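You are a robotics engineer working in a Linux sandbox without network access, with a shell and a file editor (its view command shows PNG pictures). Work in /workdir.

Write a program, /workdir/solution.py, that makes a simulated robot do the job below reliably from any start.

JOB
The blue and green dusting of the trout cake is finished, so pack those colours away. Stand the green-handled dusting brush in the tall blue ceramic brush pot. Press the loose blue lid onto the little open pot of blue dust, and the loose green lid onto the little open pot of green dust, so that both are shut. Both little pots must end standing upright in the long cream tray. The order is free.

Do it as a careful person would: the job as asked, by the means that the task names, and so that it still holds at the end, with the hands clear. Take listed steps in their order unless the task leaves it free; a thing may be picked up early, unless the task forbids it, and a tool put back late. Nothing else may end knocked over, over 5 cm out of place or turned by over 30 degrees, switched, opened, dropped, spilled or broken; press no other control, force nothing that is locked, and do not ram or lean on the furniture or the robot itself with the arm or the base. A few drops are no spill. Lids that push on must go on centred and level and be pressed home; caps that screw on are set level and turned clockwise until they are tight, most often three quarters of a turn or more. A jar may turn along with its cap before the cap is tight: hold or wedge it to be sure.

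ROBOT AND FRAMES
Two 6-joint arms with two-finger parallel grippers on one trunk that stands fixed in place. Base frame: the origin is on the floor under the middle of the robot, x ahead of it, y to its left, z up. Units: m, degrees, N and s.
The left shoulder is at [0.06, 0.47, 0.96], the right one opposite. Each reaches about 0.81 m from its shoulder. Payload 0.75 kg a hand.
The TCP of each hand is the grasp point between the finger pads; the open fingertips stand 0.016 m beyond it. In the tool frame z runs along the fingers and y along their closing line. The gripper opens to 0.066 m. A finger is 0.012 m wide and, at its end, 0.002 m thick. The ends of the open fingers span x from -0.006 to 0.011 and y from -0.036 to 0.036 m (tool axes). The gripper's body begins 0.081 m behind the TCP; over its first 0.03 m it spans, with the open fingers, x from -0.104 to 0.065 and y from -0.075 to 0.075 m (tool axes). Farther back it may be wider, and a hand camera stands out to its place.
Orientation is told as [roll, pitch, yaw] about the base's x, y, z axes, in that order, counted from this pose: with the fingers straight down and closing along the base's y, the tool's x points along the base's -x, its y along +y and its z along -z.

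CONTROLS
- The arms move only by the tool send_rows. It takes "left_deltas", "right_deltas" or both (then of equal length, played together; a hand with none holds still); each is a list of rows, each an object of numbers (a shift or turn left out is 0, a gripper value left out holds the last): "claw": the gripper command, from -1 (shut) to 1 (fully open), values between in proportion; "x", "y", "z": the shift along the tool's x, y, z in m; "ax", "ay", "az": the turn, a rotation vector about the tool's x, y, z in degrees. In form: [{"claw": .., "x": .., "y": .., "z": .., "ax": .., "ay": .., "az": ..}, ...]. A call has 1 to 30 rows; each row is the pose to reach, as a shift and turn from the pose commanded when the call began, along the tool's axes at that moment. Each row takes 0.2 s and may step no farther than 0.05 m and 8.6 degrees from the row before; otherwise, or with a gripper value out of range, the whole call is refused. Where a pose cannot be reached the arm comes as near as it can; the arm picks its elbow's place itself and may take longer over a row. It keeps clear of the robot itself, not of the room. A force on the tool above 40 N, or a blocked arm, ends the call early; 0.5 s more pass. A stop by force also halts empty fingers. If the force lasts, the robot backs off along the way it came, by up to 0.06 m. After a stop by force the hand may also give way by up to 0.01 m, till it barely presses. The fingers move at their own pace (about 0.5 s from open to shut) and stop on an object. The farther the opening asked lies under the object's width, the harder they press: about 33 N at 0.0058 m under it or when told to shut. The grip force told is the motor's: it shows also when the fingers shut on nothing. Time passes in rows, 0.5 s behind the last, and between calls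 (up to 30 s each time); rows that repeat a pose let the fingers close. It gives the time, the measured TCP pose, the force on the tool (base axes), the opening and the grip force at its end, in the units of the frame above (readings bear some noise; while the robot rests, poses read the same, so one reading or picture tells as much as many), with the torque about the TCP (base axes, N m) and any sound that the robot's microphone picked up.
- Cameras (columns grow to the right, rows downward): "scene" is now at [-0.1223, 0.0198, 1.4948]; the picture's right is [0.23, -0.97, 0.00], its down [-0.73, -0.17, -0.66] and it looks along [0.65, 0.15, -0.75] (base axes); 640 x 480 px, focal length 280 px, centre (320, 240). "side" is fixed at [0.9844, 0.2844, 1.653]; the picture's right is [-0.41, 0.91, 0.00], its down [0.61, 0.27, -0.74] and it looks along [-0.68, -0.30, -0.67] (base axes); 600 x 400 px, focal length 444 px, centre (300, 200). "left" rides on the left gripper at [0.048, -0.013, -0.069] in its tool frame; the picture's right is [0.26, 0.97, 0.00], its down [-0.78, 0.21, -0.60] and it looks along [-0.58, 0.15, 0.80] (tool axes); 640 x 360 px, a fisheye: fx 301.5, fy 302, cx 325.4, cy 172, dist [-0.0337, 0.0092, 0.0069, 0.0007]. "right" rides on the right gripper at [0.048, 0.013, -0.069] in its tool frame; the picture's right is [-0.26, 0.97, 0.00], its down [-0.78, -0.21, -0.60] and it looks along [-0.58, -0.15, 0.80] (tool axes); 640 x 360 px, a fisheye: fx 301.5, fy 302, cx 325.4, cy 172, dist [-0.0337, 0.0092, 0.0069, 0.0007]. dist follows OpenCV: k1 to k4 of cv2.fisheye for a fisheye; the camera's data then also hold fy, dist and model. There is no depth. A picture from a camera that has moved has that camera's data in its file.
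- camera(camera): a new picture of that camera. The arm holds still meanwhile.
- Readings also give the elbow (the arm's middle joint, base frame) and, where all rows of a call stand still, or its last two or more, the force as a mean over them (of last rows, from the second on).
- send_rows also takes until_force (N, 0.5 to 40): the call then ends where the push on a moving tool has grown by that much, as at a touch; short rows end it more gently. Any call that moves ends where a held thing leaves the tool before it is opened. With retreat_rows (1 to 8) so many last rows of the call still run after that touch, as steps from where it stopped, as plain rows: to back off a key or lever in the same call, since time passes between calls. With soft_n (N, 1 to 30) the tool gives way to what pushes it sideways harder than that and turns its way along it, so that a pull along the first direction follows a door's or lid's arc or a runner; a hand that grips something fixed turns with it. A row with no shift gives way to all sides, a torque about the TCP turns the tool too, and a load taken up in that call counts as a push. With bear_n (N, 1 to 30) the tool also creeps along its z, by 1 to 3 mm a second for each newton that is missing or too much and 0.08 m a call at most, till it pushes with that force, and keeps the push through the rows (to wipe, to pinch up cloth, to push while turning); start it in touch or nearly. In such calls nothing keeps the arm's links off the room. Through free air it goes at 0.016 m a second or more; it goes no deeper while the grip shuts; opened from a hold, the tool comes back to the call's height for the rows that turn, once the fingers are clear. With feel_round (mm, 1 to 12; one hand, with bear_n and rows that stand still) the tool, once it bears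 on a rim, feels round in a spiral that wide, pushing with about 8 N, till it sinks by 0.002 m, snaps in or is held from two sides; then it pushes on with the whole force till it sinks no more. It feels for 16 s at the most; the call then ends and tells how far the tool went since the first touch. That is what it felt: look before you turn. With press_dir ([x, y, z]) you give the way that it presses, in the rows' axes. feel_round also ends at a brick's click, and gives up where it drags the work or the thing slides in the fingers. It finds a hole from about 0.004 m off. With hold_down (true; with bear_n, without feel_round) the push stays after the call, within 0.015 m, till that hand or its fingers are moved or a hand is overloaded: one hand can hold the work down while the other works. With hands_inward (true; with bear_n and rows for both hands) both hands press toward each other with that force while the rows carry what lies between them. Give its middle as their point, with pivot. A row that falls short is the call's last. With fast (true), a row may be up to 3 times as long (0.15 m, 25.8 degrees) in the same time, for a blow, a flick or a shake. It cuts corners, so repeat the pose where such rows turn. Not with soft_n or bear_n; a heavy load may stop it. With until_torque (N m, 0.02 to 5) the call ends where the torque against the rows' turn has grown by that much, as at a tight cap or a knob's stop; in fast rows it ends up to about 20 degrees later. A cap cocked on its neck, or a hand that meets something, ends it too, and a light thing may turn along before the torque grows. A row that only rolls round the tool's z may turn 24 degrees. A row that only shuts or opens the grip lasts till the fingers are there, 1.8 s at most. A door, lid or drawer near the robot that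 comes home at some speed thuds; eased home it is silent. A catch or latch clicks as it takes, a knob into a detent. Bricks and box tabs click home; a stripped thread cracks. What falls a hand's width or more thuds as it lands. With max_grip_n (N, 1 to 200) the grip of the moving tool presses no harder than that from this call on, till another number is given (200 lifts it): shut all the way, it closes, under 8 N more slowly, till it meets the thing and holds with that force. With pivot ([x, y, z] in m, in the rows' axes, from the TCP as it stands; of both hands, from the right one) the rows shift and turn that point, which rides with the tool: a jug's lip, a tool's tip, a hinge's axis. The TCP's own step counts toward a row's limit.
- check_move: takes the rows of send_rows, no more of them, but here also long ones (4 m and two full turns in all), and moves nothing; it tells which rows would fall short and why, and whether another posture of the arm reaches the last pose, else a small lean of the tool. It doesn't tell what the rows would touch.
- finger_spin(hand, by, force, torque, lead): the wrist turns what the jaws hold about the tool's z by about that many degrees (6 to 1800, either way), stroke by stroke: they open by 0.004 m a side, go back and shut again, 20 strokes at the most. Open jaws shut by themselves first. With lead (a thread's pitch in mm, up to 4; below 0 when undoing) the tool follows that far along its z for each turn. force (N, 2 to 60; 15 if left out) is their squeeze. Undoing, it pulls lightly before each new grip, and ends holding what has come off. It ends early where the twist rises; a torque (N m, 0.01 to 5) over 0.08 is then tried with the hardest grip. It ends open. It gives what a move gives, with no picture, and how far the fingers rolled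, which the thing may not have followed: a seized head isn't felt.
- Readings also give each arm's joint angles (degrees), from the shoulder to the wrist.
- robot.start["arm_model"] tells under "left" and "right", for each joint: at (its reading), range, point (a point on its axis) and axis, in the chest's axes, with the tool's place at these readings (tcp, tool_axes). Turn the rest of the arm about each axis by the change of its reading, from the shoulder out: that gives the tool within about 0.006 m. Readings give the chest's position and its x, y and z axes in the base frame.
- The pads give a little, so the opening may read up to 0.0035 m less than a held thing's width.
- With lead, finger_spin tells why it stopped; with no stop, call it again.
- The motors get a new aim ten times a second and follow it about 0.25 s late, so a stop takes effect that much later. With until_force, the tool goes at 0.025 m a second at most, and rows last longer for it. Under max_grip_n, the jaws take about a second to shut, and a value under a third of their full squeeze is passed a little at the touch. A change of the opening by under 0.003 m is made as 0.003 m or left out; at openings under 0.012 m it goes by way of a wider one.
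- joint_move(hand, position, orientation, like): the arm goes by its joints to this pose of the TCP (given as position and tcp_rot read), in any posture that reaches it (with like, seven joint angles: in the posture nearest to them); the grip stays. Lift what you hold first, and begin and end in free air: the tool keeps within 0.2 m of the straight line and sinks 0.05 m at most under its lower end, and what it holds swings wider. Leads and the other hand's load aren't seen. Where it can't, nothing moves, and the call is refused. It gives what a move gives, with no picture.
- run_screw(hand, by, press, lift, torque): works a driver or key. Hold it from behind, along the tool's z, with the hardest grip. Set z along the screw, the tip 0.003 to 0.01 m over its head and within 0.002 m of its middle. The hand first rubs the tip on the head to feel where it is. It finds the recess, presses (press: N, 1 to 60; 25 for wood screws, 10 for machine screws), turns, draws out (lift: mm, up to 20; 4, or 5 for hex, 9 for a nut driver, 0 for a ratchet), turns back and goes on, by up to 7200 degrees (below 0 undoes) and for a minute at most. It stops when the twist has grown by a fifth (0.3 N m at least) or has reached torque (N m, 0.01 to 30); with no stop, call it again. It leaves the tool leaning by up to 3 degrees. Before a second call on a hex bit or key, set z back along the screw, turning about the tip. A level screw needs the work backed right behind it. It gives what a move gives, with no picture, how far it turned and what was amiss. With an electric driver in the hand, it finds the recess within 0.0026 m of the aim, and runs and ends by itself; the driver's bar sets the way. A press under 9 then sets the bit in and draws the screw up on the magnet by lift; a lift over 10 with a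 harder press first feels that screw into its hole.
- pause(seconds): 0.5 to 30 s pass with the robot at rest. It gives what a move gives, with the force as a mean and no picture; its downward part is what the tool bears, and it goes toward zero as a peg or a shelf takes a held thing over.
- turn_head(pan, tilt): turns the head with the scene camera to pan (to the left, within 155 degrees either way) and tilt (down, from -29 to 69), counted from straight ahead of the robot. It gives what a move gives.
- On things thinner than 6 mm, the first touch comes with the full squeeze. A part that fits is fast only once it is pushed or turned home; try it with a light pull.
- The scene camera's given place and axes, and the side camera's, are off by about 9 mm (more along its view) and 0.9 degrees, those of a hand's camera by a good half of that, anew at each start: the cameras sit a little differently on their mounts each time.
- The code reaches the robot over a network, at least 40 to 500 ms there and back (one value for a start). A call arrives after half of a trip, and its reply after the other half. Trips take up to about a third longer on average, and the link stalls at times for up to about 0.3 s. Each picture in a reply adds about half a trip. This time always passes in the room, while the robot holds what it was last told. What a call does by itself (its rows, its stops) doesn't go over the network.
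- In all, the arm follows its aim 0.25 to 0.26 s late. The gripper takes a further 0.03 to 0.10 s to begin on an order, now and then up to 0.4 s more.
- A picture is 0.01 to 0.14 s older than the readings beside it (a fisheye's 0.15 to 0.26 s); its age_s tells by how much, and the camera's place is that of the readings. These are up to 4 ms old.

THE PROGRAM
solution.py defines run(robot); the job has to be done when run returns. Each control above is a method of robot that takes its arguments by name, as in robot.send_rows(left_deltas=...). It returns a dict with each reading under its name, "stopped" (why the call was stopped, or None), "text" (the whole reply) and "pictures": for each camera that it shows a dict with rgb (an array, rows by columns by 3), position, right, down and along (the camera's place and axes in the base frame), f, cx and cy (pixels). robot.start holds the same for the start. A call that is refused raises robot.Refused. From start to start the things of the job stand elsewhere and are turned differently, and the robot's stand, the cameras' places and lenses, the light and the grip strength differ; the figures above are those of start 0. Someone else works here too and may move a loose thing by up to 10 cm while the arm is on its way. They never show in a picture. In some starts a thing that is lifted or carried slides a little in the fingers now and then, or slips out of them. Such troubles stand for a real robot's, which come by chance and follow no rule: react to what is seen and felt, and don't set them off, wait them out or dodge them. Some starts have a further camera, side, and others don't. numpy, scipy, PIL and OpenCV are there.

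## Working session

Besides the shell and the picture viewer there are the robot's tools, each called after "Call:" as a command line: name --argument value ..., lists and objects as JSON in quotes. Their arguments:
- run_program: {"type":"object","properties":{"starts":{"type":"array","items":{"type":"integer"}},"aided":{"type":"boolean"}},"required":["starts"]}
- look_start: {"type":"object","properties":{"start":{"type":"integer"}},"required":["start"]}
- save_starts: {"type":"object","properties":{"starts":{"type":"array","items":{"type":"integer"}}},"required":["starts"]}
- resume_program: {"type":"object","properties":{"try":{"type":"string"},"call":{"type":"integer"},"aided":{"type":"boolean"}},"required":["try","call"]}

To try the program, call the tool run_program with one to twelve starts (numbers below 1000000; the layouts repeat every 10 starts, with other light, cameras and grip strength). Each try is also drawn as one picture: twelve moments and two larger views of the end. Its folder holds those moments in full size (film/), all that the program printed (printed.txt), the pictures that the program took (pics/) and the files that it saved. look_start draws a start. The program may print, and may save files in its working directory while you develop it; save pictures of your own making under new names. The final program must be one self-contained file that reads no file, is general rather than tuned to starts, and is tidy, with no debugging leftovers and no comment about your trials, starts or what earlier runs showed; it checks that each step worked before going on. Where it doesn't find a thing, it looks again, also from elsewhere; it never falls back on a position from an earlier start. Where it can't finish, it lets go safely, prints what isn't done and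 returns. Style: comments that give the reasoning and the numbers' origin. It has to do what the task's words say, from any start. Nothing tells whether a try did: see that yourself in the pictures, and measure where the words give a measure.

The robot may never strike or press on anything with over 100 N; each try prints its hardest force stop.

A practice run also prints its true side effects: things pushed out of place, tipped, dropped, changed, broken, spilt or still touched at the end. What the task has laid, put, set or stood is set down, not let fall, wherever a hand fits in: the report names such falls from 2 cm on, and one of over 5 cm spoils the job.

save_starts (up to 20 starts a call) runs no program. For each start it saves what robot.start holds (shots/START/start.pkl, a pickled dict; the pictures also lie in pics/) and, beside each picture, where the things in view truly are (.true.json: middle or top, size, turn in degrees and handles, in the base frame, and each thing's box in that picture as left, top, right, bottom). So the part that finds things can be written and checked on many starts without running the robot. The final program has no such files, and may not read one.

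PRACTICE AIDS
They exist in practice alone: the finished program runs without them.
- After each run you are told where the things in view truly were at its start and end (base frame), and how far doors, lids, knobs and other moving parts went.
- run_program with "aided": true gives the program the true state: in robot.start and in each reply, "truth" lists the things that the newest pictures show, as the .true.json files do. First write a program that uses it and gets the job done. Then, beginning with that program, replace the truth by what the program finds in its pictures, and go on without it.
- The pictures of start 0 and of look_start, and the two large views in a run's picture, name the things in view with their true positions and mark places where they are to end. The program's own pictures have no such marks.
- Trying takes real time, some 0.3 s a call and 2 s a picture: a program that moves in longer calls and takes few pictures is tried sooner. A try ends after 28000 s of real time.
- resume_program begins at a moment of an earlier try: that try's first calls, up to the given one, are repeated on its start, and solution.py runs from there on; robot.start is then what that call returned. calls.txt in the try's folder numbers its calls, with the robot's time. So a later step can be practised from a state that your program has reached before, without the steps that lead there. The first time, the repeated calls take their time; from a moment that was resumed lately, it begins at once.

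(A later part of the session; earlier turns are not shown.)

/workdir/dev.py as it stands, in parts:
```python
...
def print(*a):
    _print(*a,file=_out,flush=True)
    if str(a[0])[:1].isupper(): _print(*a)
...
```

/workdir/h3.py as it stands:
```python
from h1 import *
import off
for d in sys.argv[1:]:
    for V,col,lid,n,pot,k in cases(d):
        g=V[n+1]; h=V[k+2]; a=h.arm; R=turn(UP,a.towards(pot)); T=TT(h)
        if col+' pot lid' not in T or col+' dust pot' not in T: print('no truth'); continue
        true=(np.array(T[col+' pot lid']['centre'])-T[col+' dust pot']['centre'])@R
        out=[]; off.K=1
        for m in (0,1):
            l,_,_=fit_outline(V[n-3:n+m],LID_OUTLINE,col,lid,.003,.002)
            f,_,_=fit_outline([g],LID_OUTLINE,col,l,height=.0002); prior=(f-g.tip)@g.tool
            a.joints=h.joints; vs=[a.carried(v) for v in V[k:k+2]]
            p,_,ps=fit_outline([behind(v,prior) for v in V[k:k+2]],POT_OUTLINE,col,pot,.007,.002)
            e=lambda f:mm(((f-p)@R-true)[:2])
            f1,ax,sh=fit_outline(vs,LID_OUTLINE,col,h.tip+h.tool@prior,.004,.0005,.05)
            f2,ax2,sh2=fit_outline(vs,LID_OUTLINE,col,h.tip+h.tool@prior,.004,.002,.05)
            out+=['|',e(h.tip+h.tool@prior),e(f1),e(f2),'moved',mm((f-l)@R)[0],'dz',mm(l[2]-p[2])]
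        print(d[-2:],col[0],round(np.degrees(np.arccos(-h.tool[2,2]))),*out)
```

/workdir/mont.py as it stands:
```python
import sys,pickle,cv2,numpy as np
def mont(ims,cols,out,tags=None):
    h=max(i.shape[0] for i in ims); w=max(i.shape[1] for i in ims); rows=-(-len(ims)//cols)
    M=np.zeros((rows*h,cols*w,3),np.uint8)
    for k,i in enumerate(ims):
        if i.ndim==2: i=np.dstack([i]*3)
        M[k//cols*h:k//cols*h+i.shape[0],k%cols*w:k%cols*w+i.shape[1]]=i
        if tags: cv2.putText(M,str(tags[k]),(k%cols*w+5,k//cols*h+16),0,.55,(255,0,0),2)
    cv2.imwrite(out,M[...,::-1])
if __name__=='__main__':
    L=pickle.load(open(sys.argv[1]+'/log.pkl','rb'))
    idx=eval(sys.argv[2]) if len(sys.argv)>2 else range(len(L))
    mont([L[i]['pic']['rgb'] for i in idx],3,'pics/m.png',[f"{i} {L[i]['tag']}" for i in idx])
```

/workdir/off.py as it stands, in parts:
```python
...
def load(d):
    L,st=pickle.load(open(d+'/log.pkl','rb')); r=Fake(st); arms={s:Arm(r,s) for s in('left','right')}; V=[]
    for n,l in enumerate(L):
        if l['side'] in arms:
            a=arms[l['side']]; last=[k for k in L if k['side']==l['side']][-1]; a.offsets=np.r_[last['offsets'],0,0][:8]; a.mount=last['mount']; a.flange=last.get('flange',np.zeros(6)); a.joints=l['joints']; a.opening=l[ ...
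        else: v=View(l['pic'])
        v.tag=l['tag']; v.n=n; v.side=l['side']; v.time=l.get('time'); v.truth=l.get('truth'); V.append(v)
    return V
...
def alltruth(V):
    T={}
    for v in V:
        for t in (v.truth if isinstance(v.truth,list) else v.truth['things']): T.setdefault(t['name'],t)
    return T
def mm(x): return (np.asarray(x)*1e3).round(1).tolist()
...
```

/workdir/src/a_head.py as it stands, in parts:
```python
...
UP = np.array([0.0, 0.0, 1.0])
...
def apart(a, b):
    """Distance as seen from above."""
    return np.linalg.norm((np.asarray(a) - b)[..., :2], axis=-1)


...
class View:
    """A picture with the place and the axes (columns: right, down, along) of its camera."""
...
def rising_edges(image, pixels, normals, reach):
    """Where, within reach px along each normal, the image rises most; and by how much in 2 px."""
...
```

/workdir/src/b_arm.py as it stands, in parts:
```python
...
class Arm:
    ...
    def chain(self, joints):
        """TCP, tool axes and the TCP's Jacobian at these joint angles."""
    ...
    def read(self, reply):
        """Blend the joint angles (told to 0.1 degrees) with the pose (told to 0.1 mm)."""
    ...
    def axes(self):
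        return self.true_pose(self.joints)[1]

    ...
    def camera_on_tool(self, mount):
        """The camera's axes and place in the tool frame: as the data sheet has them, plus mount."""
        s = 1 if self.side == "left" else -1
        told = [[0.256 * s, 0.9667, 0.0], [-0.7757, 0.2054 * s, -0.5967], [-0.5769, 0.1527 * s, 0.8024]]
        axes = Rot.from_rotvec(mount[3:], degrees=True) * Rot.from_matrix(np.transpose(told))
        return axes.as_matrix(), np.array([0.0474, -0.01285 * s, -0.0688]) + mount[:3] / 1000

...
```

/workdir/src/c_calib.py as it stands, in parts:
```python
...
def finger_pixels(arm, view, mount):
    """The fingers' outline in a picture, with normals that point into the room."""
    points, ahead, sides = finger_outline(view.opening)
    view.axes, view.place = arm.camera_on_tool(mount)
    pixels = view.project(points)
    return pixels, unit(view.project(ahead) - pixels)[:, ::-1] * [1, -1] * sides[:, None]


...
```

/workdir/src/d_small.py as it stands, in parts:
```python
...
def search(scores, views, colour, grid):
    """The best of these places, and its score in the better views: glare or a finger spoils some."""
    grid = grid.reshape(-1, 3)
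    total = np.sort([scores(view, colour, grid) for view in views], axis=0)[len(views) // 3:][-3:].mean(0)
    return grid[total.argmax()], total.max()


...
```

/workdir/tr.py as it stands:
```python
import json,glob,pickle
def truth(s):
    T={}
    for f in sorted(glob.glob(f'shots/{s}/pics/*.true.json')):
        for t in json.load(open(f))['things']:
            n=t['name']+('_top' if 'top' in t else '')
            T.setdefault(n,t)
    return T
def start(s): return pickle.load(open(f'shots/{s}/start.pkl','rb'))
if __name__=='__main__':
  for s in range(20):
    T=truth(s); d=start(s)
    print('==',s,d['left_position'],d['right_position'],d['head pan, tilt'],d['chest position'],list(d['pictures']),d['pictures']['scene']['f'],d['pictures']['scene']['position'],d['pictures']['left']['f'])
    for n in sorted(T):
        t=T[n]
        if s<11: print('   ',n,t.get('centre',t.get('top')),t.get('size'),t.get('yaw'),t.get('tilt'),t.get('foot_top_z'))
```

Call:
run_program --starts '[22,24,25,26,27,28,29]' --aided true

```text
start 22: the program ran to its end; ended at 388 s after 219 calls; force stops 0; side effects: none; picture: runs/020_start22/film.png
truly, at the start (base frame, m): dusting brush middle [0.323, -0.557, 0.913], turned -2.0 degrees; brush pot middle [0.316, -0.694, 0.959], turned 85.0 degrees; blue dust pot middle [0.566, -0.547, 0.969], turned 52.0 degrees; pot tray top [0.549, -0.624, 0.91], turned 110.0 degrees; green dust pot middle [0.536, -0.458, 0.969], turned 26.0 degrees; teal pot lid middle [0.392, 0.378, 0.934], turned 85.0 degrees; teal dust pot middle [0.392, 0.378, 0.921], turned 85.0 degrees; white pot lid middle [0.386, 0.299, 0.934], turned 85.0 degrees; white dust pot middle [0.386, 0.299, 0.921], turned 85.0 degrees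; yellow pot lid middle [0.379, 0.219, 0.934], turned 85.0 degrees; green pot lid middle [0.488, -0.422, 0.957], turned 85.0 degrees; trout cake middle [0.582, -0.312, 0.995], turned 110.0 degrees; yellow dust pot middle [0.379, 0.219, 0.921], turned 85.0 degrees; ramekin middle [0.578, 0.444, 0.93], turned 85.0 degrees; wooden turntable middle [0.549, -0.286, 0.934], turned to -0.0 degrees (shut 0.0, open 360.0); sponge middle [0.578, 0.313, 0.923]
truly, at the end (base frame, m): dusting brush middle [0.328, -0.677, 1.004], turned -21.0 degrees; brush pot middle [0.316, -0.694, 0.959], turned 86.0 degrees; blue dust pot middle [0.57, -0.638, 0.925], turned 25.0 degrees; pot tray top [0.549, -0.624, 0.91], turned 110.0 degrees; green dust pot middle [0.56, -0.692, 0.925], turned 2.0 degrees; teal pot lid middle [0.392, 0.378, 0.934], turned 85.0 degrees; teal dust pot middle [0.392, 0.378, 0.921], turned 85.0 degrees; white pot lid middle [0.386, 0.299, 0.934], turned 85.0 degrees; white dust pot middle [0.386, 0.299, 0.921], turned 85.0 degrees; yellow pot lid middle [0.379, 0.219, 0.934], turned 85.0 degrees; yellow dust pot middle [0.379, 0.219, 0.921], turned 85.0 degrees; trout cake middle [0.583, -0.312, 0.995], turned 111.0 degrees; ramekin middle [0.578, 0.444, 0.93], turned 85.0 degrees; wooden turntable middle [0.549, -0.286, 0.934], turned to 1.1 degrees (shut 0.0, open 360.0); blue pot lid middle [0.57, -0.638, 0.938], turned 31.0 degrees; pot tray middle [0.549, -0.624, 0.914], turned 110.0 degrees
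truly, parts that move: wooden turntable turns from 0 (shut) to 360 (open) degrees: -0 at the start, -0 to 1.3 on the way, 1.1 at the end
Both pots are shut and in the tray; the brush is in its pot.

start 24: the program ran to its end; ended at 447 s after 241 calls; force stops 1, the hardest at 44 N; side effects: none; picture: runs/020_start24/film.png
truly, at the start (base frame, m): dusting brush middle [0.325, 0.21, 0.916], turned 6.0 degrees; brush pot middle [0.336, 0.073, 0.962], turned 93.0 degrees; blue dust pot middle [0.564, 0.252, 0.972], turned 60.0 degrees; pot tray top [0.515, 0.155, 0.913], turned -161.0 degrees; green dust pot middle [0.522, 0.336, 0.972], turned 34.0 degrees; green pot lid middle [0.47, 0.365, 0.96], turned 93.0 degrees; pink dust pot middle [0.374, -0.201, 0.924], turned 113.0 degrees; trout cake middle [0.549, 0.487, 0.998], turned 118.0 degrees; wooden turntable middle [0.512, 0.508, 0.937], turned to -0.0 degrees (shut 0.0, open 360.0); blue pot lid middle [0.583, 0.301, 0.96], turned 93.0 degrees; work sheet middle [0.453, -0.171, 0.91], its own corners [[0.621, -0.352, 0.91], [0.572, 0.045, 0.91], [0.285, 0.009, 0.91], [0.334, -0.388, 0.91]], 100% lying open; cake board middle [0.561, 0.489, 0.952], turned 118.0 degrees; pot tray middle [0.515, 0.155, 0.917], turned -161.0 degrees
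truly, at the end (base frame, m): dusting brush middle [0.357, 0.068, 1.007], turned -135.0 degrees; brush pot middle [0.337, 0.072, 0.962], turned 92.0 degrees; blue dust pot middle [0.505, 0.142, 0.928], turned 66.0 degrees; pot tray top [0.515, 0.155, 0.913], turned -161.0 degrees; green dust pot middle [0.449, 0.149, 0.928], turned 11.0 degrees; trout cake middle [0.549, 0.487, 0.998], turned 119.0 degrees; wooden turntable middle [0.512, 0.508, 0.937], turned to 1.1 degrees (shut 0.0, open 360.0); cake board middle [0.561, 0.49, 0.952], turned 119.0 degrees; pink dust pot middle [0.374, -0.201, 0.924], turned 113.0 degrees; green pot lid middle [0.449, 0.149, 0.941], turned 26.0 degrees; work sheet middle [0.453, -0.171, 0.91], its own corners [[0.621, -0.352, 0.91], [0.572, 0.045, 0.91], [0.285, 0.009, 0.91], [0.334, -0.388, 0.91]], 100% lying open; blue pot lid middle [0.505, 0.142, 0.941], turned 55.0 degrees
truly, parts that move: wooden turntable turns from 0 (shut) to 360 (open) degrees: -0 at the start, -0 to 1.4 on the way, 1.1 at the end
Trouble: the brush is not between the fingers.
Both pots are shut and in the tray; the brush is in its pot.

start 25: the program ran to its end; ended at 460 s after 228 calls; force stops 0; side effects: none; picture: runs/020_start25/film.png
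truly, at the start (base frame, m): dusting brush middle [0.34, 0.115, 0.9], turned 10.0 degrees; brush pot middle [0.36, -0.021, 0.946], turned 97.0 degrees; blue dust pot middle [0.576, 0.172, 0.955], turned 64.0 degrees; pot tray top [0.62, 0.108, 0.896], turned -34.0 degrees; green dust pot middle [0.529, 0.253, 0.955], turned 38.0 degrees; green pot lid middle [0.474, 0.279, 0.944], turned 97.0 degrees; pink dust pot middle [0.416, -0.291, 0.908], turned 117.0 degrees; trout cake middle [0.546, 0.406, 0.981], turned 122.0 degrees; wooden turntable middle [0.508, 0.424, 0.92], turned to -0.0 degrees (shut 0.0, open 360.0); cake board middle [0.557, 0.409, 0.935], turned 122.0 degrees; blue pot lid middle [0.592, 0.223, 0.944], turned 97.0 degrees; work sheet middle [0.492, -0.257, 0.893], its own corners [[0.672, -0.427, 0.894], [0.597, -0.034, 0.894], [0.312, -0.088, 0.893], [0.387, -0.481, 0.893]], 100% lying open; mixing dish middle [0.545, -0.236, 0.9], turned 97.0 degrees; pink pot lid middle [0.446, -0.162, 0.896], turned 97.0 degrees
truly, at the end (base frame, m): dusting brush middle [0.34, 0.115, 0.9], turned 10.0 degrees; brush pot middle [0.36, -0.021, 0.946], turned 97.0 degrees; blue dust pot middle [0.668, 0.109, 0.911], turned 63.0 degrees; pot tray top [0.62, 0.108, 0.896], turned -34.0 degrees; green dust pot middle [0.62, 0.101, 0.911], turned 10.0 degrees; trout cake middle [0.546, 0.406, 0.981], turned 122.0 degrees; wooden turntable middle [0.508, 0.424, 0.92], turned to 0.7 degrees (shut 0.0, open 360.0); pink dust pot middle [0.416, -0.291, 0.908], turned 117.0 degrees; cake board middle [0.557, 0.409, 0.935], turned 122.0 degrees; work sheet middle [0.492, -0.257, 0.893], its own corners [[0.672, -0.427, 0.894], [0.597, -0.034, 0.894], [0.312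, -0.088, 0.893], [0.387, -0.481, 0.893]], 100% lying open; black dust pot middle [0.252, 0.797, 0.907], turned 97.0 degrees; mixing dish middle [0.545, -0.236, 0.9], turned 97.0 degrees; pink pot lid middle [0.446, -0.162, 0.896], turned 97.0 degrees
truly, parts that move: wooden turntable turns from 0 (shut) to 360 (open) degrees: -0 at the start, -0 to 1.4 on the way, 0.7 at the end
Trouble: [0.051 0.292 1.241] is out of the left arm's reach.
Trouble: [0.051 0.292 1.241] is out of the left arm's reach.
Trouble: [0.051 0.292 1.241] is out of the left arm's reach.
Not done: stand the brush in its pot.

start 26: the program ran to its end; ended at 414 s after 225 calls; force stops 0; side effects: none; picture: runs/020_start26/film.png
truly, at the start (base frame, m): dusting brush middle [0.409, 0.204, 0.913], turned 1.0 degrees; brush pot middle [0.41, 0.067, 0.959], turned 89.0 degrees; blue dust pot middle [0.651, 0.227, 0.968], turned 56.0 degrees; pot tray top [0.595, 0.146, 0.909], turned -159.0 degrees; green dust pot middle [0.616, 0.314, 0.968], turned 30.0 degrees; green pot lid middle [0.566, 0.348, 0.957], turned 89.0 degrees; pink dust pot middle [0.426, -0.209, 0.921], turned 109.0 degrees; trout cake middle [0.654, 0.462, 0.994], turned 114.0 degrees; work sheet middle [0.507, -0.186, 0.906], its own corners [[0.66, -0.38, 0.907], [0.643, 0.02, 0.907], [0.353, 0.007, 0.906], [0.371, -0.392, 0.906]], 100% lying open; wooden turntable middle [0.619, 0.486, 0.933], turned to -0.0 degrees (shut 0.0, open 360.0); blue pot lid middle [0.674, 0.275, 0.957], turned 89.0 degrees; pot tray middle [0.595, 0.146, 0.913], turned -159.0 degrees
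truly, at the end (base frame, m): dusting brush middle [0.429, 0.059, 1.004], turned -94.0 degrees; brush pot middle [0.409, 0.065, 0.959], turned 89.0 degrees; blue dust pot middle [0.579, 0.123, 0.924], turned 45.0 degrees; pot tray top [0.595, 0.146, 0.909], turned -159.0 degrees; green dust pot middle [0.527, 0.143, 0.924], turned 12.0 degrees; trout cake middle [0.655, 0.463, 0.994], turned 114.0 degrees; pink dust pot middle [0.426, -0.209, 0.921], turned 109.0 degrees; wooden turntable middle [0.619, 0.486, 0.933], turned to 0.8 degrees (shut 0.0, open 360.0); cake board middle [0.667, 0.465, 0.948], turned 114.0 degrees; work sheet middle [0.507, -0.186, 0.906], its own corners [[0.66, -0.38, 0.907], [0.643, 0.02, 0.907], [0.353, 0.007, 0.906], [0.371, -0.392, 0.906]], 100% lying open
truly, parts that move: wooden turntable turns from 0 (shut) to 360 (open) degrees: -0 at the start, -0 to 1.7 on the way, 0.8 at the end
Both pots are shut and in the tray; the brush is in its pot.

start 27: the program ran to its end; ended at 625 s after 347 calls; force stops 3, the hardest at 53 N; side effects: none; picture: runs/020_start27/film.png
truly, at the start (base frame, m): dusting brush middle [0.42, 0.216, 0.905], turned 0.0 degrees; brush pot middle [0.418, 0.079, 0.951], turned 87.0 degrees; blue dust pot middle [0.662, 0.235, 0.961], turned 54.0 degrees; pot tray top [0.663, 0.177, 0.902], turned 12.0 degrees; green dust pot middle [0.629, 0.323, 0.961], turned 28.0 degrees; green pot lid middle [0.579, 0.357, 0.949], turned 87.0 degrees; pink dust pot middle [0.43, -0.197, 0.913], turned 107.0 degrees; work sheet middle [0.511, -0.175, 0.899], its own corners [[0.661, -0.372, 0.9], [0.651, 0.028, 0.899], [0.361, 0.021, 0.899], [0.371, -0.379, 0.899]], 100%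 lying open
truly, at the end (base frame, m): dusting brush middle [0.417, 0.214, 0.905], turned -3.0 degrees; brush pot middle [0.419, 0.077, 0.951], turned 87.0 degrees; blue dust pot middle [0.58, 0.188, 0.917], turned 69.0 degrees; pot tray top [0.663, 0.177, 0.902], turned 12.0 degrees; green dust pot middle [0.596, 0.135, 0.917], turned 44.0 degrees; trout cake middle [0.673, 0.474, 0.987], turned 119.0 degrees; pink dust pot middle [0.43, -0.197, 0.913], turned 107.0 degrees; wooden turntable middle [0.636, 0.495, 0.926], turned to 6.2 degrees (shut 0.0, open 360.0); cake board middle [0.684, 0.477, 0.941], turned 119.0 degrees
truly, parts that move: wooden turntable turns from 0 (shut) to 360 (open) degrees: -0 at the start, -0 to 6.2 on the way, 6.2 at the end
Trouble: the blue lid is not where it was.
Trouble: the blue lid is not where it was.
Trouble: the brush is not between the fingers.
Trouble: the brush is not between the fingers.
Trouble: the brush is not between the fingers.
Not done: stand the brush in its pot.

start 28: the program ran to its end; ended at 577 s after 285 calls; force stops 0; side effects: none; picture: runs/020_start28/film.png
truly, at the start (base frame, m): dusting brush middle [0.324, -0.157, 0.91], turned -3.0 degrees; brush pot middle [0.391, -0.277, 0.956], turned -115.0 degrees; blue dust pot middle [0.567, -0.151, 0.966], turned 51.0 degrees; pot tray top [0.582, -0.206, 0.907], turned 157.0 degrees; green dust pot middle [0.538, -0.061, 0.966], turned 25.0 degrees; black pot lid middle [0.384, 0.529, 0.931], turned 84.0 degrees; black dust pot middle [0.384, 0.529, 0.918], turned 84.0 degrees; yellow pot lid middle [0.393, 0.618, 0.931], turned 84.0 degrees; yellow dust pot middle [0.393, 0.618, 0.918], turned 84.0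 degrees; green pot lid middle [0.491, -0.024, 0.954], turned 84.0 degrees; white dust pot middle [0.401, 0.698, 0.918], turned 84.0 degrees; flat brush middle [0.389, -0.401, 0.908], turned -90.0 degrees; water glass middle [0.57, 0.581, 0.941], turned 84.0 degrees; pink pot lid middle [0.368, -0.449, 0.907], turned 84.0 degrees; blue pot lid middle [0.593, -0.105, 0.954], turned 84.0 degrees; pot tray middle [0.582, -0.206, 0.911], turned 157.0 degrees
truly, at the end (base frame, m): dusting brush middle [0.415, -0.181, 1.002], turned -41.0 degrees; brush pot middle [0.405, -0.199, 0.956], turned -116.0 degrees; blue dust pot middle [0.644, -0.239, 0.922], turned 39.0 degrees; pot tray top [0.582, -0.206, 0.907], turned 157.0 degrees; green dust pot middle [0.59, -0.229, 0.922], turned 30.0 degrees; black pot lid middle [0.384, 0.529, 0.931], turned 84.0 degrees; pink dust pot middle [0.311, -0.569, 0.918], turned 104.0 degrees; black dust pot middle [0.384, 0.529, 0.918], turned 84.0 degrees; pink pot lid middle [0.368, -0.449, 0.907], turned 84.0 degrees; yellow pot lid middle [0.393, 0.618, 0.931], turned 84.0 degrees; flat brush middle [0.389, -0.403, 0.907], turned -90.0 degrees; work sheet middle [0.393, -0.552, 0.904], its own corners [[0.533, -0.756, 0.905], [0.544, -0.357, 0.904], [0.254, -0.348, 0.904], [0.243, -0.748, 0.904]], 100% lying open; yellow dust pot middle [0.393, 0.618, 0.918], turned 84.0 degrees; mixing dish middle [0.45, -0.543, 0.911], turned 84.0 degrees; white dust pot middle [0.401, 0.698, 0.918], turned 84.0 degrees; water glass middle [0.57, 0.581, 0.941], turned 84.0 degrees
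truly, parts that move: wooden turntable turns from 0 (shut) to 360 (open) degrees: -0 at the start, -1.1 to 0.1 on the way, -0.7 at the end
Trouble: the brush is not in its pot.
Both pots are shut and in the tray; the brush is in its pot.

start 29: the program ran to its end; ended at 461 s after 236 calls; force stops 0; side effects: none; picture: runs/020_start29/film.png
truly, at the start (base frame, m): dusting brush middle [0.341, 0.157, 0.911], turned 4.0 degrees; brush pot middle [0.347, 0.019, 0.957], turned 91.0 degrees; blue dust pot middle [0.581, 0.191, 0.967], turned 58.0 degrees; pot tray top [0.53, 0.104, 0.908], turned 79.0 degrees; green dust pot middle [0.542, 0.276, 0.967], turned 32.0 degrees; green pot lid middle [0.491, 0.307, 0.955], turned 91.0 degrees; pink dust pot middle [0.376, -0.255, 0.919], turned 111.0 degrees; trout cake middle [0.574, 0.426, 0.993], turned 116.0 degrees; work sheet middle [0.456, -0.229, 0.905], its own corners [[0.618, -0.415, 0.906], [0.582, -0.017, 0.905], [0.294, -0.042, 0.905], [0.329, -0.441, 0.905]], 100% lying open; wooden turntable middle [0.538, 0.448, 0.932], turned to -0.0 degrees (shut 0.0, open 360.0); blue pot lid middle [0.602, 0.239, 0.955], turned 91.0 degrees; cake board middle [0.586, 0.428, 0.947], turned 116.0 degrees; mixing dish middle [0.51, -0.213, 0.912], turned 91.0 degrees; pot tray middle [0.53, 0.104, 0.912], turned 79.0 degrees; pink pot lid middle [0.419, -0.129, 0.908], turned 91.0 degrees
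truly, at the end (base frame, m): dusting brush middle [0.366, 0.011, 1.003], turned -140.0 degrees; brush pot middle [0.347, 0.019, 0.957], turned 91.0 degrees; blue dust pot middle [0.528, 0.038, 0.923], turned 44.0 degrees; pot tray top [0.53, 0.104, 0.908], turned 79.0 degrees; green dust pot middle [0.508, 0.089, 0.923], turned 24.0 degrees; trout cake middle [0.574, 0.427, 0.993], turned 117.0 degrees; wooden turntable middle [0.538, 0.448, 0.932], turned to 1.3 degrees (shut 0.0, open 360.0); pink dust pot middle [0.376, -0.255, 0.919], turned 111.0 degrees; cake board middle [0.586, 0.429, 0.947], turned 117.0 degrees; work sheet middle [0.456, -0.229, 0.905], its own corners [[0.618, -0.415, 0.906], [0.582, -0.017, 0.905], [0.294, -0.042, 0.905], [0.329, -0.441, 0.905]], 100% lying open; mixing dish middle [0.51, -0.213, 0.912], turned 91.0 degrees; pink pot lid middle [0.419, -0.129, 0.908], turned 91.0 degrees
truly, parts that move: wooden turntable turns from 0 (shut) to 360 (open) degrees: -0 at the start, -0 to 1.4 on the way, 1.3 at the end
Both pots are shut and in the tray; the brush is in its pot.
```

```bash
cd /workdir
for s in 24 27 28; do echo "#### $s"; sed -n '/== stand_brush/,$p' runs/020_start$s/dev.txt | sed "s/'name': 'dusting brush', //; s/'size': [^]]*\], //; s/np.int64//g" | grep -v -e '^board' -e '^tray' -e spot | cut -c1-210; done
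```

```text
#### 24
== stand_brush 305.5
jar [343.0, 75.0, 908.8] 0.63 view 67
in jar [(0), (0), (0)] view 67
brush [337.5, 115.3, 913.8] 97.0 0.93
brush [337.5, 115.3, 913.8] 97.0 0.93 view 70
   touch [1.2, -0.7, 1.8] 3.0
down t 345.4 [1.4, 0.3, 1.8] D [-0.1, 0.4, 0.3, 0.3, -0.5, -0.1] F [2.0, 5.0, 19.0] w 0.0346 1.9
grip t 346.2 [0.0, 0.0, 0.0] D [-0.3, 0.6, 0.1, 0.3, -0.7, -0.7] F [1.0, 4.0, 19.0] w 0.0246 0.1 stops so far: 1, the hardest at 44 N stopped in row 1 (left hand): the force on the tool passed its limit at 44 N
Trouble: the brush is not between the fingers.
== stand_brush 356.0
jar [344.0, 74.0, 908.8] 0.62 view 74
in jar [(0), (0), (0)] view 74
brush [336.7, 116.1, 913.8] 96.0 0.91
brush [334.5, 114.3, 913.8] 97.0 0.94 view 77
   touch [1.9, 0.4, 1.6] 3.0
down t 394.8 [1.2, 1.5, 1.6] D [0.3, 0.3, 0.6, 0.1, -1.1, -0.1] F [1.0, 6.0, 21.0] w 0.0349 2.6 stops so far: 1, the hardest at 44 N
grip t 396.6 [0.0, 0.0, 0.0] D [0.1, 0.5, 0.2, -0.6, -0.8, -0.1] F [-4.0, 5.0, 17.0] w 0.0095 33.0 stops so far: 1, the hardest at 44 N
     q [ 28.  -8. 127.  35.  47. -72.]
     TRUE {'centre': [0.322, 0.21, 0.932], 'yaw': 6.0, 'tilt': 93, 'foot_top_z': [0.917, 0.948]} [0.337, 0.072, 0.962]
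     q [  63.   12.   66.  -28.   75. -129.]
     TRUE {'centre': [0.368, 0.061, 1.122], 'yaw': -112.0, 'tilt': 162, 'foot_top_z': [1.021, 1.223]} [0.337, 0.072, 0.962]
in t 412.2 [2.2, 1.2, 0.8] D [0.3, -0.3, 0.4, -0.0, -0.1, 0.4] F [4.0, -7.0, 10.0] w 0.0092 32.5 stops so far: 1, the hardest at 44 N
     q [  65.    9.   90.  -34.   57. -114.]
     TRUE {'centre': [0.355, 0.066, 1.014], 'yaw': -118.0, 'tilt': 162, 'foot_top_z': [0.913, 1.115]} [0.337, 0.072, 0.962]
jar [345.0, 72.0, 908.8] 0.51 view 84
in jar [(108), (565), (578)] view 84
== inspect_tray 429.6
Both pots are shut and in the tray; the brush is in its pot.
#### 27
== stand_brush 457.8
jar [437.0, 87.0, 891.9] 0.47 view 102
in jar [(0), (0), (0)] view 102
brush [435.0, 126.5, 896.9] 90.0 0.89
brush [432.8, 124.5, 896.9] 91.0 0.88 view 105
   touch [1.5, 1.7, 7.9] 3.0
down t 496.7 [0.4, 2.3, 7.9] D [0.6, 1.0, 0.6, 0.4, -1.5, -0.8] F [3.0, 8.0, 25.0] w 0.0351 4.2
grip t 497.6 [0.0, 0.0, 0.0] D [0.3, 1.4, 0.1, 0.3, -1.4, -0.8] F [2.0, 7.0, 25.0] w 0.0257 0.1 stops so far: 1, the hardest at 53 N stopped in row 1 (left hand): the force on the tool passed its limit at 53 N 
Trouble: the brush is not between the fingers.
== stand_brush 507.2
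jar [436.0, 87.0, 891.9] 0.5 view 109
in jar [(0), (0), (0)] view 109
brush [434.0, 126.5, 896.9] 90.0 0.86
brush [430.0, 122.5, 896.9] 90.0 0.86 view 112
   touch [1.3, 0.4, 8.0] 3.0
down t 545.0 [0.9, 1.0, 8.0] D [0.3, 1.0, 0.6, -0.3, -1.3, -0.4] F [4.0, 5.0, 25.0] w 0.0351 3.6 stops so far: 1, the hardest at 53 N
grip t 545.8 [0.0, 0.0, 0.0] D [0.2, 1.3, 0.1, -0.3, -1.6, -0.4] F [1.0, 6.0, 27.0] w 0.0187 0.1 stops so far: 2, the hardest at 53 N stopped in row 1 (left hand): the force on the tool passed its limit at 50 N
Trouble: the brush is not between the fingers.
== stand_brush 555.0
jar [437.0, 86.0, 891.9] 0.47 view 116
in jar [(0), (0), (0)] view 116
brush [435.0, 125.5, 896.9] 90.0 0.84
brush [427.2, 123.5, 896.9] 89.0 0.89 view 119
   touch [1.0, 1.5, 8.0] 3.0
down t 592.6 [0.1, 1.9, 8.0] D [0.4, 0.9, 0.8, 0.6, -1.7, -0.7] F [-3.0, 9.0, 24.0] w 0.0355 5.0 stops so far: 2, the hardest at 53 N
grip t 593.5 [0.0, 0.0, 0.0] D [0.1, 1.3, 0.3, 0.5, -1.8, -0.7] F [-4.0, 9.0, 25.0] w 0.0097 32.6 stops so far: 3, the hardest at 53 N stopped in row 1 (left hand): the force on the tool passed its limit at 52 
Trouble: the brush is not between the fingers.
== inspect_tray 609.3
Not done: stand the brush in its pot.
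#### 28
== stand_brush 386.6
jar [401.0, -272.0, 903.2] 0.74 view 76
in jar [(0), (0), (0)] view 76
brush [327.2, -248.5, 908.2] 89.0 0.9
brush [325.4, -246.4, 908.2] 88.0 0.91 view 79
   touch [-0.4, 0.5, 4.5] 3.0
down t 428.6 [0.2, 0.6, 4.5] D [-0.2, -0.1, 1.1, -0.1, -1.3, 0.5] F [6.0, 15.0, 19.0] w 0.0335 0.0
grip t 430.3 [0.0, 0.0, 0.0] D [-0.4, 0.2, 0.5, 0.1, -0.9, 0.2] F [6.0, 17.0, 20.0] w 0.0094 33.5
     q [ 59.  41.  57. -16. 111. -31.]
     TRUE {'centre': [0.325, -0.158, 0.923], 'yaw': -3.0, 'tilt': 92, 'foot_top_z': [0.91, 0.936]} [0.405, -0.199, 0.956]
     q [ 19.  -4.  85.  31.  79. -58.]
     TRUE {'centre': [0.402, -0.249, 1.113], 'yaw': -15.0, 'tilt': 162, 'foot_top_z': [1.012, 1.213]} [0.405, -0.199, 0.956]
in t 443.5 [0.2, -0.2, 1.2] D [-0.3, -0.0, 0.0, 0.4, 0.1, -0.1] F [2.0, 1.0, 7.0] w 0.0094 33.0
     q [ 17.  -5. 107.  37.  63. -73.]
     TRUE {'centre': [0.399, -0.265, 1.003], 'yaw': -15.0, 'tilt': 162, 'foot_top_z': [0.902, 1.104]} [0.405, -0.199, 0.956]
jar [417.0, -192.0, 903.2] 0.37 view 86
in jar [(0), (0), (0)] view 86
Trouble: the brush is not in its pot.
== stand_brush 467.3
jar [414.0, -192.0, 903.2] 0.72 view 89
in jar [(0), (0), (0)] view 89
brush [326.4, -248.4, 908.2] 88.0 0.65
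brush [490.7, -401.9, 908.2] 96.0 0.36 view 92
brush [439.2, -423.9, 908.2] 59.0 0.74
brush [436.2, -424.0, 908.2] 57.0 0.83 view 95
   touch [-0.2, -0.4, 2.2] 3.0
down t 524.9 [-0.3, -0.3, 2.2] D [0.1, 0.1, 0.4, -0.2, -0.7, 0.1] F [16.0, 8.0, 18.0] w 0.0343 0.8
grip t 526.5 [0.0, 0.0, 0.0] D [-0.2, 0.1, 0.4, -0.3, -0.8, 0.1] F [5.0, 4.0, 14.0] w 0.0094 33.1
     q [ 25.  41.  53. -14. 106. -34.]
     TRUE {'centre': [0.48, -0.354, 0.931], 'yaw': -34.0, 'tilt': 90, 'foot_top_z': [0.916, 0.945]} [0.405, -0.199, 0.956]
     q [ 28.   1.  82.  35.  68. -54.]
     TRUE {'centre': [0.413, -0.175, 1.112], 'yaw': -50.0, 'tilt': 159, 'foot_top_z': [1.011, 1.213]} [0.405, -0.199, 0.956]
in t 540.6 [1.5, 1.2, 6.1] D [-0.2, 0.2, 0.5, -0.2, -0.3, 0.0] F [4.0, 3.0, 11.0] w 0.0094 33.2
     q [ 25.   1. 104.  46.  53. -74.]
     TRUE {'centre': [0.411, -0.19, 1.006], 'yaw': -49.0, 'tilt': 159, 'foot_top_z': [0.906, 1.107]} [0.405, -0.199, 0.956]
jar [413.0, -193.0, 903.2] 0.57 view 102
in jar [(342), (358), (0)] view 102
== inspect_tray 558.6
Both pots are shut and in the tray; the brush is in its pot.
```

```bash
cd /workdir && for s in 22 24 25 26 27 28 29; do echo "## $s" $(grep -e '^push' -e 'snap' runs/020_start$s/dev.txt | awk '{print ($1=="push")?$3:"snap" $2}') ; grep '^plan' runs/020_start$s/dev.txt | cut -d']' -f1 | tr '\n' ' '; echo; done; sed -n '/== shut blue/,/== stow blue/p' runs/020_start27/dev.txt | grep -e take -e 'fit' -e plan -e '^push' -e TRUE | cut -c1-120
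```

```text
## 22 26.3 snap20 26.0 snap20
plan [0.016, 0.0, 20.5, 1.7159, 10.0, 0.01, 0.007 plan [0.0209, 2.0, 1.7202, -23.8272, 10.0, 0.01, 0.01 plan [0.015, 0.0, 17.047, -8.3184, 10.0, 0.009, 0.007 plan [0.0213, 0.0, -8.2793, -38.0425, 10.0, 0.01, 0.009 
## 24 25.9 snap20 26.1 snap14
plan [0.0159, 0.0, 28.875, -15.4808, 10.0, 0.0099, 0.007 plan [0.0239, 0.0, -15.3524, -38.9575, 10.0, 0.01, 0.01 plan [0.0137, 0.0, 23.0257, -22.4817, 13.0, 0.008, 0.007 plan [0.0199, 0.0, -22.3828, -15.6895, 13.0, 0.01, 0.0087 
## 25 26.5 snap25 25.9 snap14
plan [0.016, 0.0, 31.625, -24.9137, 10.0, 0.01, 0.007 plan [0.0045, 0.0, -24.8204, -53.5054, 37.0, 0.01, 0.0016 plan [0.0109, 0.0, -14.7688, -29.7868, 40.0, 0.0078, 0.007 plan [-0.014, 5.0, -29.89, -30.9271, 46.0, 0.01, -0.0011 
## 26 26.4 snap20 26.5 snap14
plan [0.014, 0.0, 25.5, -13.1598, 22.0, 0.0092, 0.007 plan [0.0162, 0.0, -13.0642, -32.493, 22.0, 0.01, 0.01 plan [0.0109, 0.0, -14.9802, -19.6628, 40.0, 0.0079, 0.007 plan [0.0135, 0.0, -19.6545, -31.3829, 37.0, 0.01, 0.01 
## 27 26.2 snap20 28.6 28.4 28.5 25.9 snap20
plan [0.0148, 0.0, 23.125, -13.0791, 22.0, 0.01, 0.007 plan [-0.0025, 2.0, -12.9553, -0.2744, 31.0, 0.01, 0.0073 plan [0.0104, 0.0, -14.9219, -19.5791, 49.0, 0.0083, 0.007 plan [0.0118, 0.0, -14.9426, -19.61, 43.0, 0.0091, 0.007 plan [0.0122, 0.0, -14.9529, -19.6194, 43.0, 0.0095, 0.007 plan [-0.0106, 5.0, -19.3931, -6.7792, 40.0, 0.01, 0.0063 
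## 28 25.1 snap14 28.6 28.4 27.8 27.3 snap20
plan [0.0133, 0.0, 20.0, 40.7738, 34.0, 0.0097, 0.007 plan [0.0162, 0.0, 40.7775, 45.094, 34.0, 0.01, 0.009 plan [0.0124, 0.0, 44.7584, 32.572, 37.0, 0.009, 0.007 plan [0.0154, 0.0, 32.6067, 22.1356, 28.0, 0.01, 0.01 
## 29 28.4 26.2 snap25 25.9 snap20
plan [0.016, 0.0, 26.625, -20.9743, 10.0, 0.01, 0.007 plan [0.0155, 0.0, -20.926, -29.3778, 16.0, 0.01, 0.0095 plan [0.0103, 0.0, -11.933, -27.0344, 43.0, 0.0076, 0.007 plan [0.0153, 0.0, -27.0155, -41.7914, 28.0, 0.01, 0.01 
  fit the blue open pot [680.2, 249.4, 944.8] 0.66 view 44
  fit the blue lid [703.6, 298.5, 943.4] 0.61 view 47
plan [0.0104, 0.0, -14.9219, -19.5791, 49.0, 0.0083, 0.007] [680.2, 249.4, 969.6]
take the blue lid [5.1, -2.2, 0.0] 0.95 view 50
  fit the blue open pot [681.5, 248.6, 944.7] 0.67 view 51
  fit the blue lid [702.6, 298.5, 943.9] 0.6 view 54
plan [0.0118, 0.0, -14.9426, -19.61, 43.0, 0.0091, 0.007] [681.5, 248.6, 969.5]
take the blue lid [4.2, -2.1, -0.1] 0.87 view 57
  fit the blue open pot [681.9, 248.3, 945.1] 0.63 view 58
  fit the blue lid [702.3, 298.5, 944.2] 0.63 view 61
plan [0.0122, 0.0, -14.9529, -19.6194, 43.0, 0.0095, 0.007] [681.9, 248.3, 969.9]
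take the blue lid [3.9, -1.6, -0.1] 0.82 view 64
  fit the blue open pot [687.4, 247.7, 942.1] 0.93 view 66
     TRUE lid-pot [2.2, -0.3, 17.0] 0 pot [0.672, 0.236, 0.961] 0 2.2
push rise 28.6 t 302.1 [0.8, 0.1, 5.4] D [0.1, 0.1, -0.1, -0.2, 0.4, 0.1] F [-7.0, 2.0, 5.0] w 0.032 33.2
     TRUE lid-pot [3.2, 0.1, 17.0] 0 pot [0.672, 0.236, 0.961] 0 2.3
  fit the blue open pot [690.0, 247.7, 942.1] 0.98 view 69
     TRUE lid-pot [3.2, 0.1, 17.0] 0 pot [0.672, 0.236, 0.961] 0 2.4
push rise 28.4 t 316.9 [0.1, -0.5, 5.0] D [0.0, 0.3, -0.5, 0.2, 0.8, -0.3] F [4.0, -1.0, 9.0] w 0.032 32.5
     TRUE lid-pot [3.2, 0.1, 17.0] 0 pot [0.673, 0.236, 0.961] 0 2.5
  fit the blue open pot [689.9, 247.7, 942.3] 0.93 view 72
     TRUE lid-pot [3.2, 0.1, 17.0] 1 pot [0.673, 0.236, 0.961] 1 2.5
push rise 28.5 t 331.6 [1.5, 0.5, 4.5] D [0.1, 0.1, -0.0, 0.0, 0.3, -0.2] F [-2.0, 1.0, 6.0] w 0.032 32.8
     TRUE lid-pot [2.2, -0.3, 17.0] 1 pot [0.674, 0.236, 0.961] 1 2.7
  fit the blue open pot [691.3, 247.7, 942.5] 0.97 view 75
     TRUE lid-pot [0.6, 1.3, 17.0] 1 pot [0.674, 0.236, 0.961] 1 2.7
push rise 25.9 t 346.2 [-1.4, 0.6, 1.6] D [0.0, 0.2, -0.7, -0.1, 0.7, 0.0] F [-3.0, 1.0, 5.0] w 0.032 33.5
     TRUE lid-pot [0.0, 0.0, 14.0] 1 pot [0.675, 0.237, 0.961] 0 2.8
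```

```bash
cd /workdir && cat > c1.py <<'E'
from h1 import *
for d in sorted(glob.glob('runs/019_*')+glob.glob('runs/020_*')):
    V=load(d); txt=open(d+'/dev.txt').read(); a=V[3].arm; T=alltruth(V[3:21])
    line=re.search(r'top (\S+) (.*)',txt); top=float(line.group(1)); tt=T['green dust pot']['centre'][2]-.0143-.048
    g=np.array(eval(re.search(r'fit the green open pot (\[.*?\])',txt).group(1)))/1e3
    gt=np.array(T['green dust pot']['centre'])-UP*.0143
    print(d[-11:],'top err',mm(top-tt),'pot dr',mm(apart(g,a.shoulder)-apart(gt,a.shoulder)),'dz',mm(g[2]-gt[2]),re.findall(r'fit the .*?\] (\S+)',txt)[:2],re.sub(' +',' ',line.group(2)))
E
python3 c1.py; python3 - <<'E'
from off import *
V=load('runs/020_start27'); mont([V[i].rgb[::-1,::-1] for i in (3,6,10,16,44,46)],3,'pics/m.png')
E
```

```text
019_start20 top err -1.8 pot dr 3.3 dz -0.6 ['0.93', '0.85'] left [ 0. 0. 0.2 5.7 -0.6 2. 0.1 -0.2] [ 1. 1.6 6.8 0.2 -0.4 -0. ]
019_start21 top err 0.9 pot dr 1.4 dz 2.7 ['0.97', '0.93'] left [ 0. 0.2 -0.5 -0.1 0.1 4.2 0.1 -0. ] [-2.1 1.8 5.8 -0.6 0.5 0.2]
019_start22 top err 1.0 pot dr -1.7 dz 2.7 ['0.94', '0.84'] right [ 0. -0.4 0.3 0.6 0. -3.2 -0. 0.1] [0.2 2.5 1.8 0.4 0.1 0.3]
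019_start23 top err -0.4 pot dr 2.3 dz 1.5 ['0.93', '0.94'] left [ 0. 0. -0.1 -2.6 -0.7 -0.1 0.2 0. ] [-6.3 1.9 7.4 -0.1 0.1 0.4]
020_start22 top err 0.4 pot dr -2.1 dz 2.4 ['0.94', '0.83'] right [ 0. -0.4 0.5 0.7 -0.1 -3.2 0. 0.1] [0.2 2.5 1.9 0.4 0.1 0.3]
020_start24 top err -0.9 pot dr -1.4 dz 0.3 ['0.97', '0.87'] left [ 0. 0.2 -0.1 -1.8 0.7 -2.8 0.1 -0.1] [ 3.5 3.5 -1.6 -0.1 -0.1 0.1]
020_start25 top err 1.1 pot dr -2.9 dz 3.8 ['0.97', '0.88'] left [ 0. 0. -0.5 -0.1 1.5 -0.5 0.2 0. ] [ 2. 0.1 2. -0. 0.4 -0.3]
020_start26 top err 1.1 pot dr 2.5 dz 2.4 ['0.97', '0.9'] left [ 0. 0.1 0. -6.2 -1.3 -1.4 0.1 -0.1] [ 1.6 -3.8 -2.4 -0.4 -0. -0.2]
020_start27 top err -6.8 pot dr 7.9 dz -3.9 ['0.64', '0.57'] left [ 0. 0. 0.2 -2.5 -1.7 -0.1 -0.5 -0.1] [-7.3 4.9 6.4 0.2 -0.4 1. ]
020_start28 top err -0.5 pot dr 7.3 dz 1.0 ['0.88', '0.85'] right [ 0. 0.1 0.1 1.9 -2.4 0.4 -0. -0.2] [-5.2 -0.4 7.4 0.4 -1. -0.3]
020_start29 top err -0.5 pot dr 1.5 dz 2.2 ['0.96', '0.96'] left [ 0. -0.1 -0.1 -2.2 -0.4 1.6 0.2 0.2] [-6.7 1.2 5.8 -0.1 -0.2 -0.3]
```

View /workdir/pics/m.png

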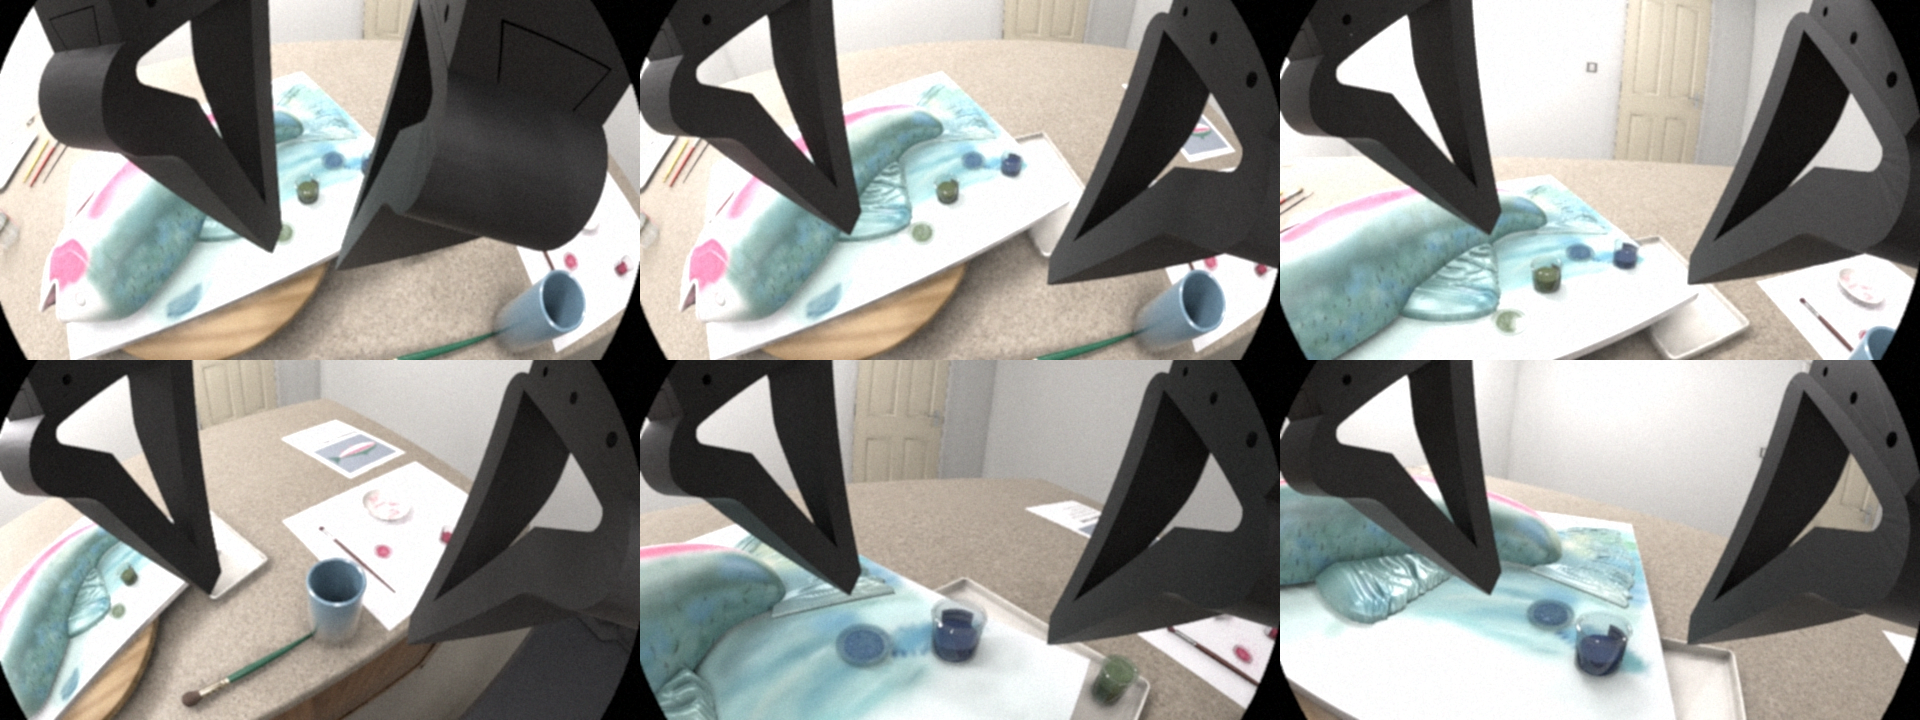

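```bash
cd /workdir && cat > c2.py <<'E'
from h1 import *
for d in sys.argv[1:]:
    V=load(d); a=V[3].arm; L,st=pickle.load(open(d+'/log.pkl','rb'))
    p=L[6]['pic']; tcp,ax,_=a.chain(L[6]['joints']); t=View(p); ca,pl=a.camera_on_tool(np.zeros(6))
    print(d,'told',mm((t.place-tcp)@ax-pl),Rot.from_matrix(ax.T@t.axes@ca.T).as_rotvec(degrees=True).round(2),t.focal,t.middle,p['dist'])
    H=[copy.copy(v) for v in V[3:6]+V[8:21:2]]
    R=[]
    for v in H:
        px,nr=finger_pixels(a,v,a.mount); e,r=rising_edges(np.exp(v.log).mean(2),px,nr,3); R.append(np.where(r>25,((px-e)*nr).sum(1),np.nan))
    R=np.array(R); 
    for rows in (R[:1],R[1:2],R[2:]): print('  ',np.array([np.nanmedian(rows[:,o+i:o+j]) for o in(0,46) for i,j in((0,8),(8,16),(16,24),(24,30),(30,38),(38,46))]).round(1))
E
python3 c2.py runs/020_start2{7,8,4} runs/019_start23 2>/dev/null
```

```text
runs/020_start27 told [-0.1, -1.0, -0.1] [ 0.05 -0.    0.09] [301.5 302. ] [325.4 172. ] [-0.0337  0.0092  0.0069  0.0007]
   [ nan  nan  nan -1.8  1.3  1.5  nan  nan  nan  2.7 -2.6 -2.8]
   [-2.4 -2.5 -2.7  nan  0.6  0.6  2.3  2.5  2.6  0.3 -1.5 -1.7]
   [ 0.1  0.  -0.   nan  0.1 -0.1  0.1 -0.  -0.1 -2.3 -0.1  0. ]
runs/020_start28 told [-0.3, -1.0, -0.2] [ 0.05  0.06 -0.06] [301.5 302. ] [325.4 172. ] [-0.0337  0.0092  0.0069  0.0007]
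   [-0.6 -0.5 -0.3 -0.6  0.5  0.2 -0.4 -0.4 -0.3 -0.5  0.1  0.2]
   [ 0.   0.1  0.1 -0.1  0.1  0.   0.  -0.   0.1  nan -0.2  0. ]
   [ 0.1  0.1 -0.  -0.1  0.  -0.   0.   0.   0.  -0.  -0.1  0. ]
runs/020_start24 told [0.1, -1.2, 0.1] [ 0.14 -0.01 -0.  ] [301.5 302. ] [325.4 172. ] [-0.0337  0.0092  0.0069  0.0007]
   [ 0.   0.   0.1  0.1 -0.1 -0.2 -0.2 -0.1 -0.  -0.1  0.3  0.3]
   [-0.   0.1  0.   nan -0.1 -0.1 -0.1 -0.1  0.  -0.1  0.1  0. ]
   [ 0.  -0.  -0.1 -0.1 -0.1  0.   0.1  0.1  0.  -0.1  0.1  0. ]
runs/019_start23 told [0.1, -1.0, 0.3] [ 0.05  0.05 -0.  ] [301.5 302. ] [325.4 172. ] [-0.0337  0.0092  0.0069  0.0007]
   [-0.1 -0.2 -0.2 -0.   0.2 -0.  -0.6 -0.6 -0.6 -0.6  0.4  0.3]
   [-0.1 -0.2 -0.2 -0.2  0.  -0.1 -0.3 -0.3 -0.3 -0.5  0.1  0.1]
   [ 0.  -0.   0.  -0.  -0.1 -0.   0.1  0.   0.1  0.   0.  -0.1]
```

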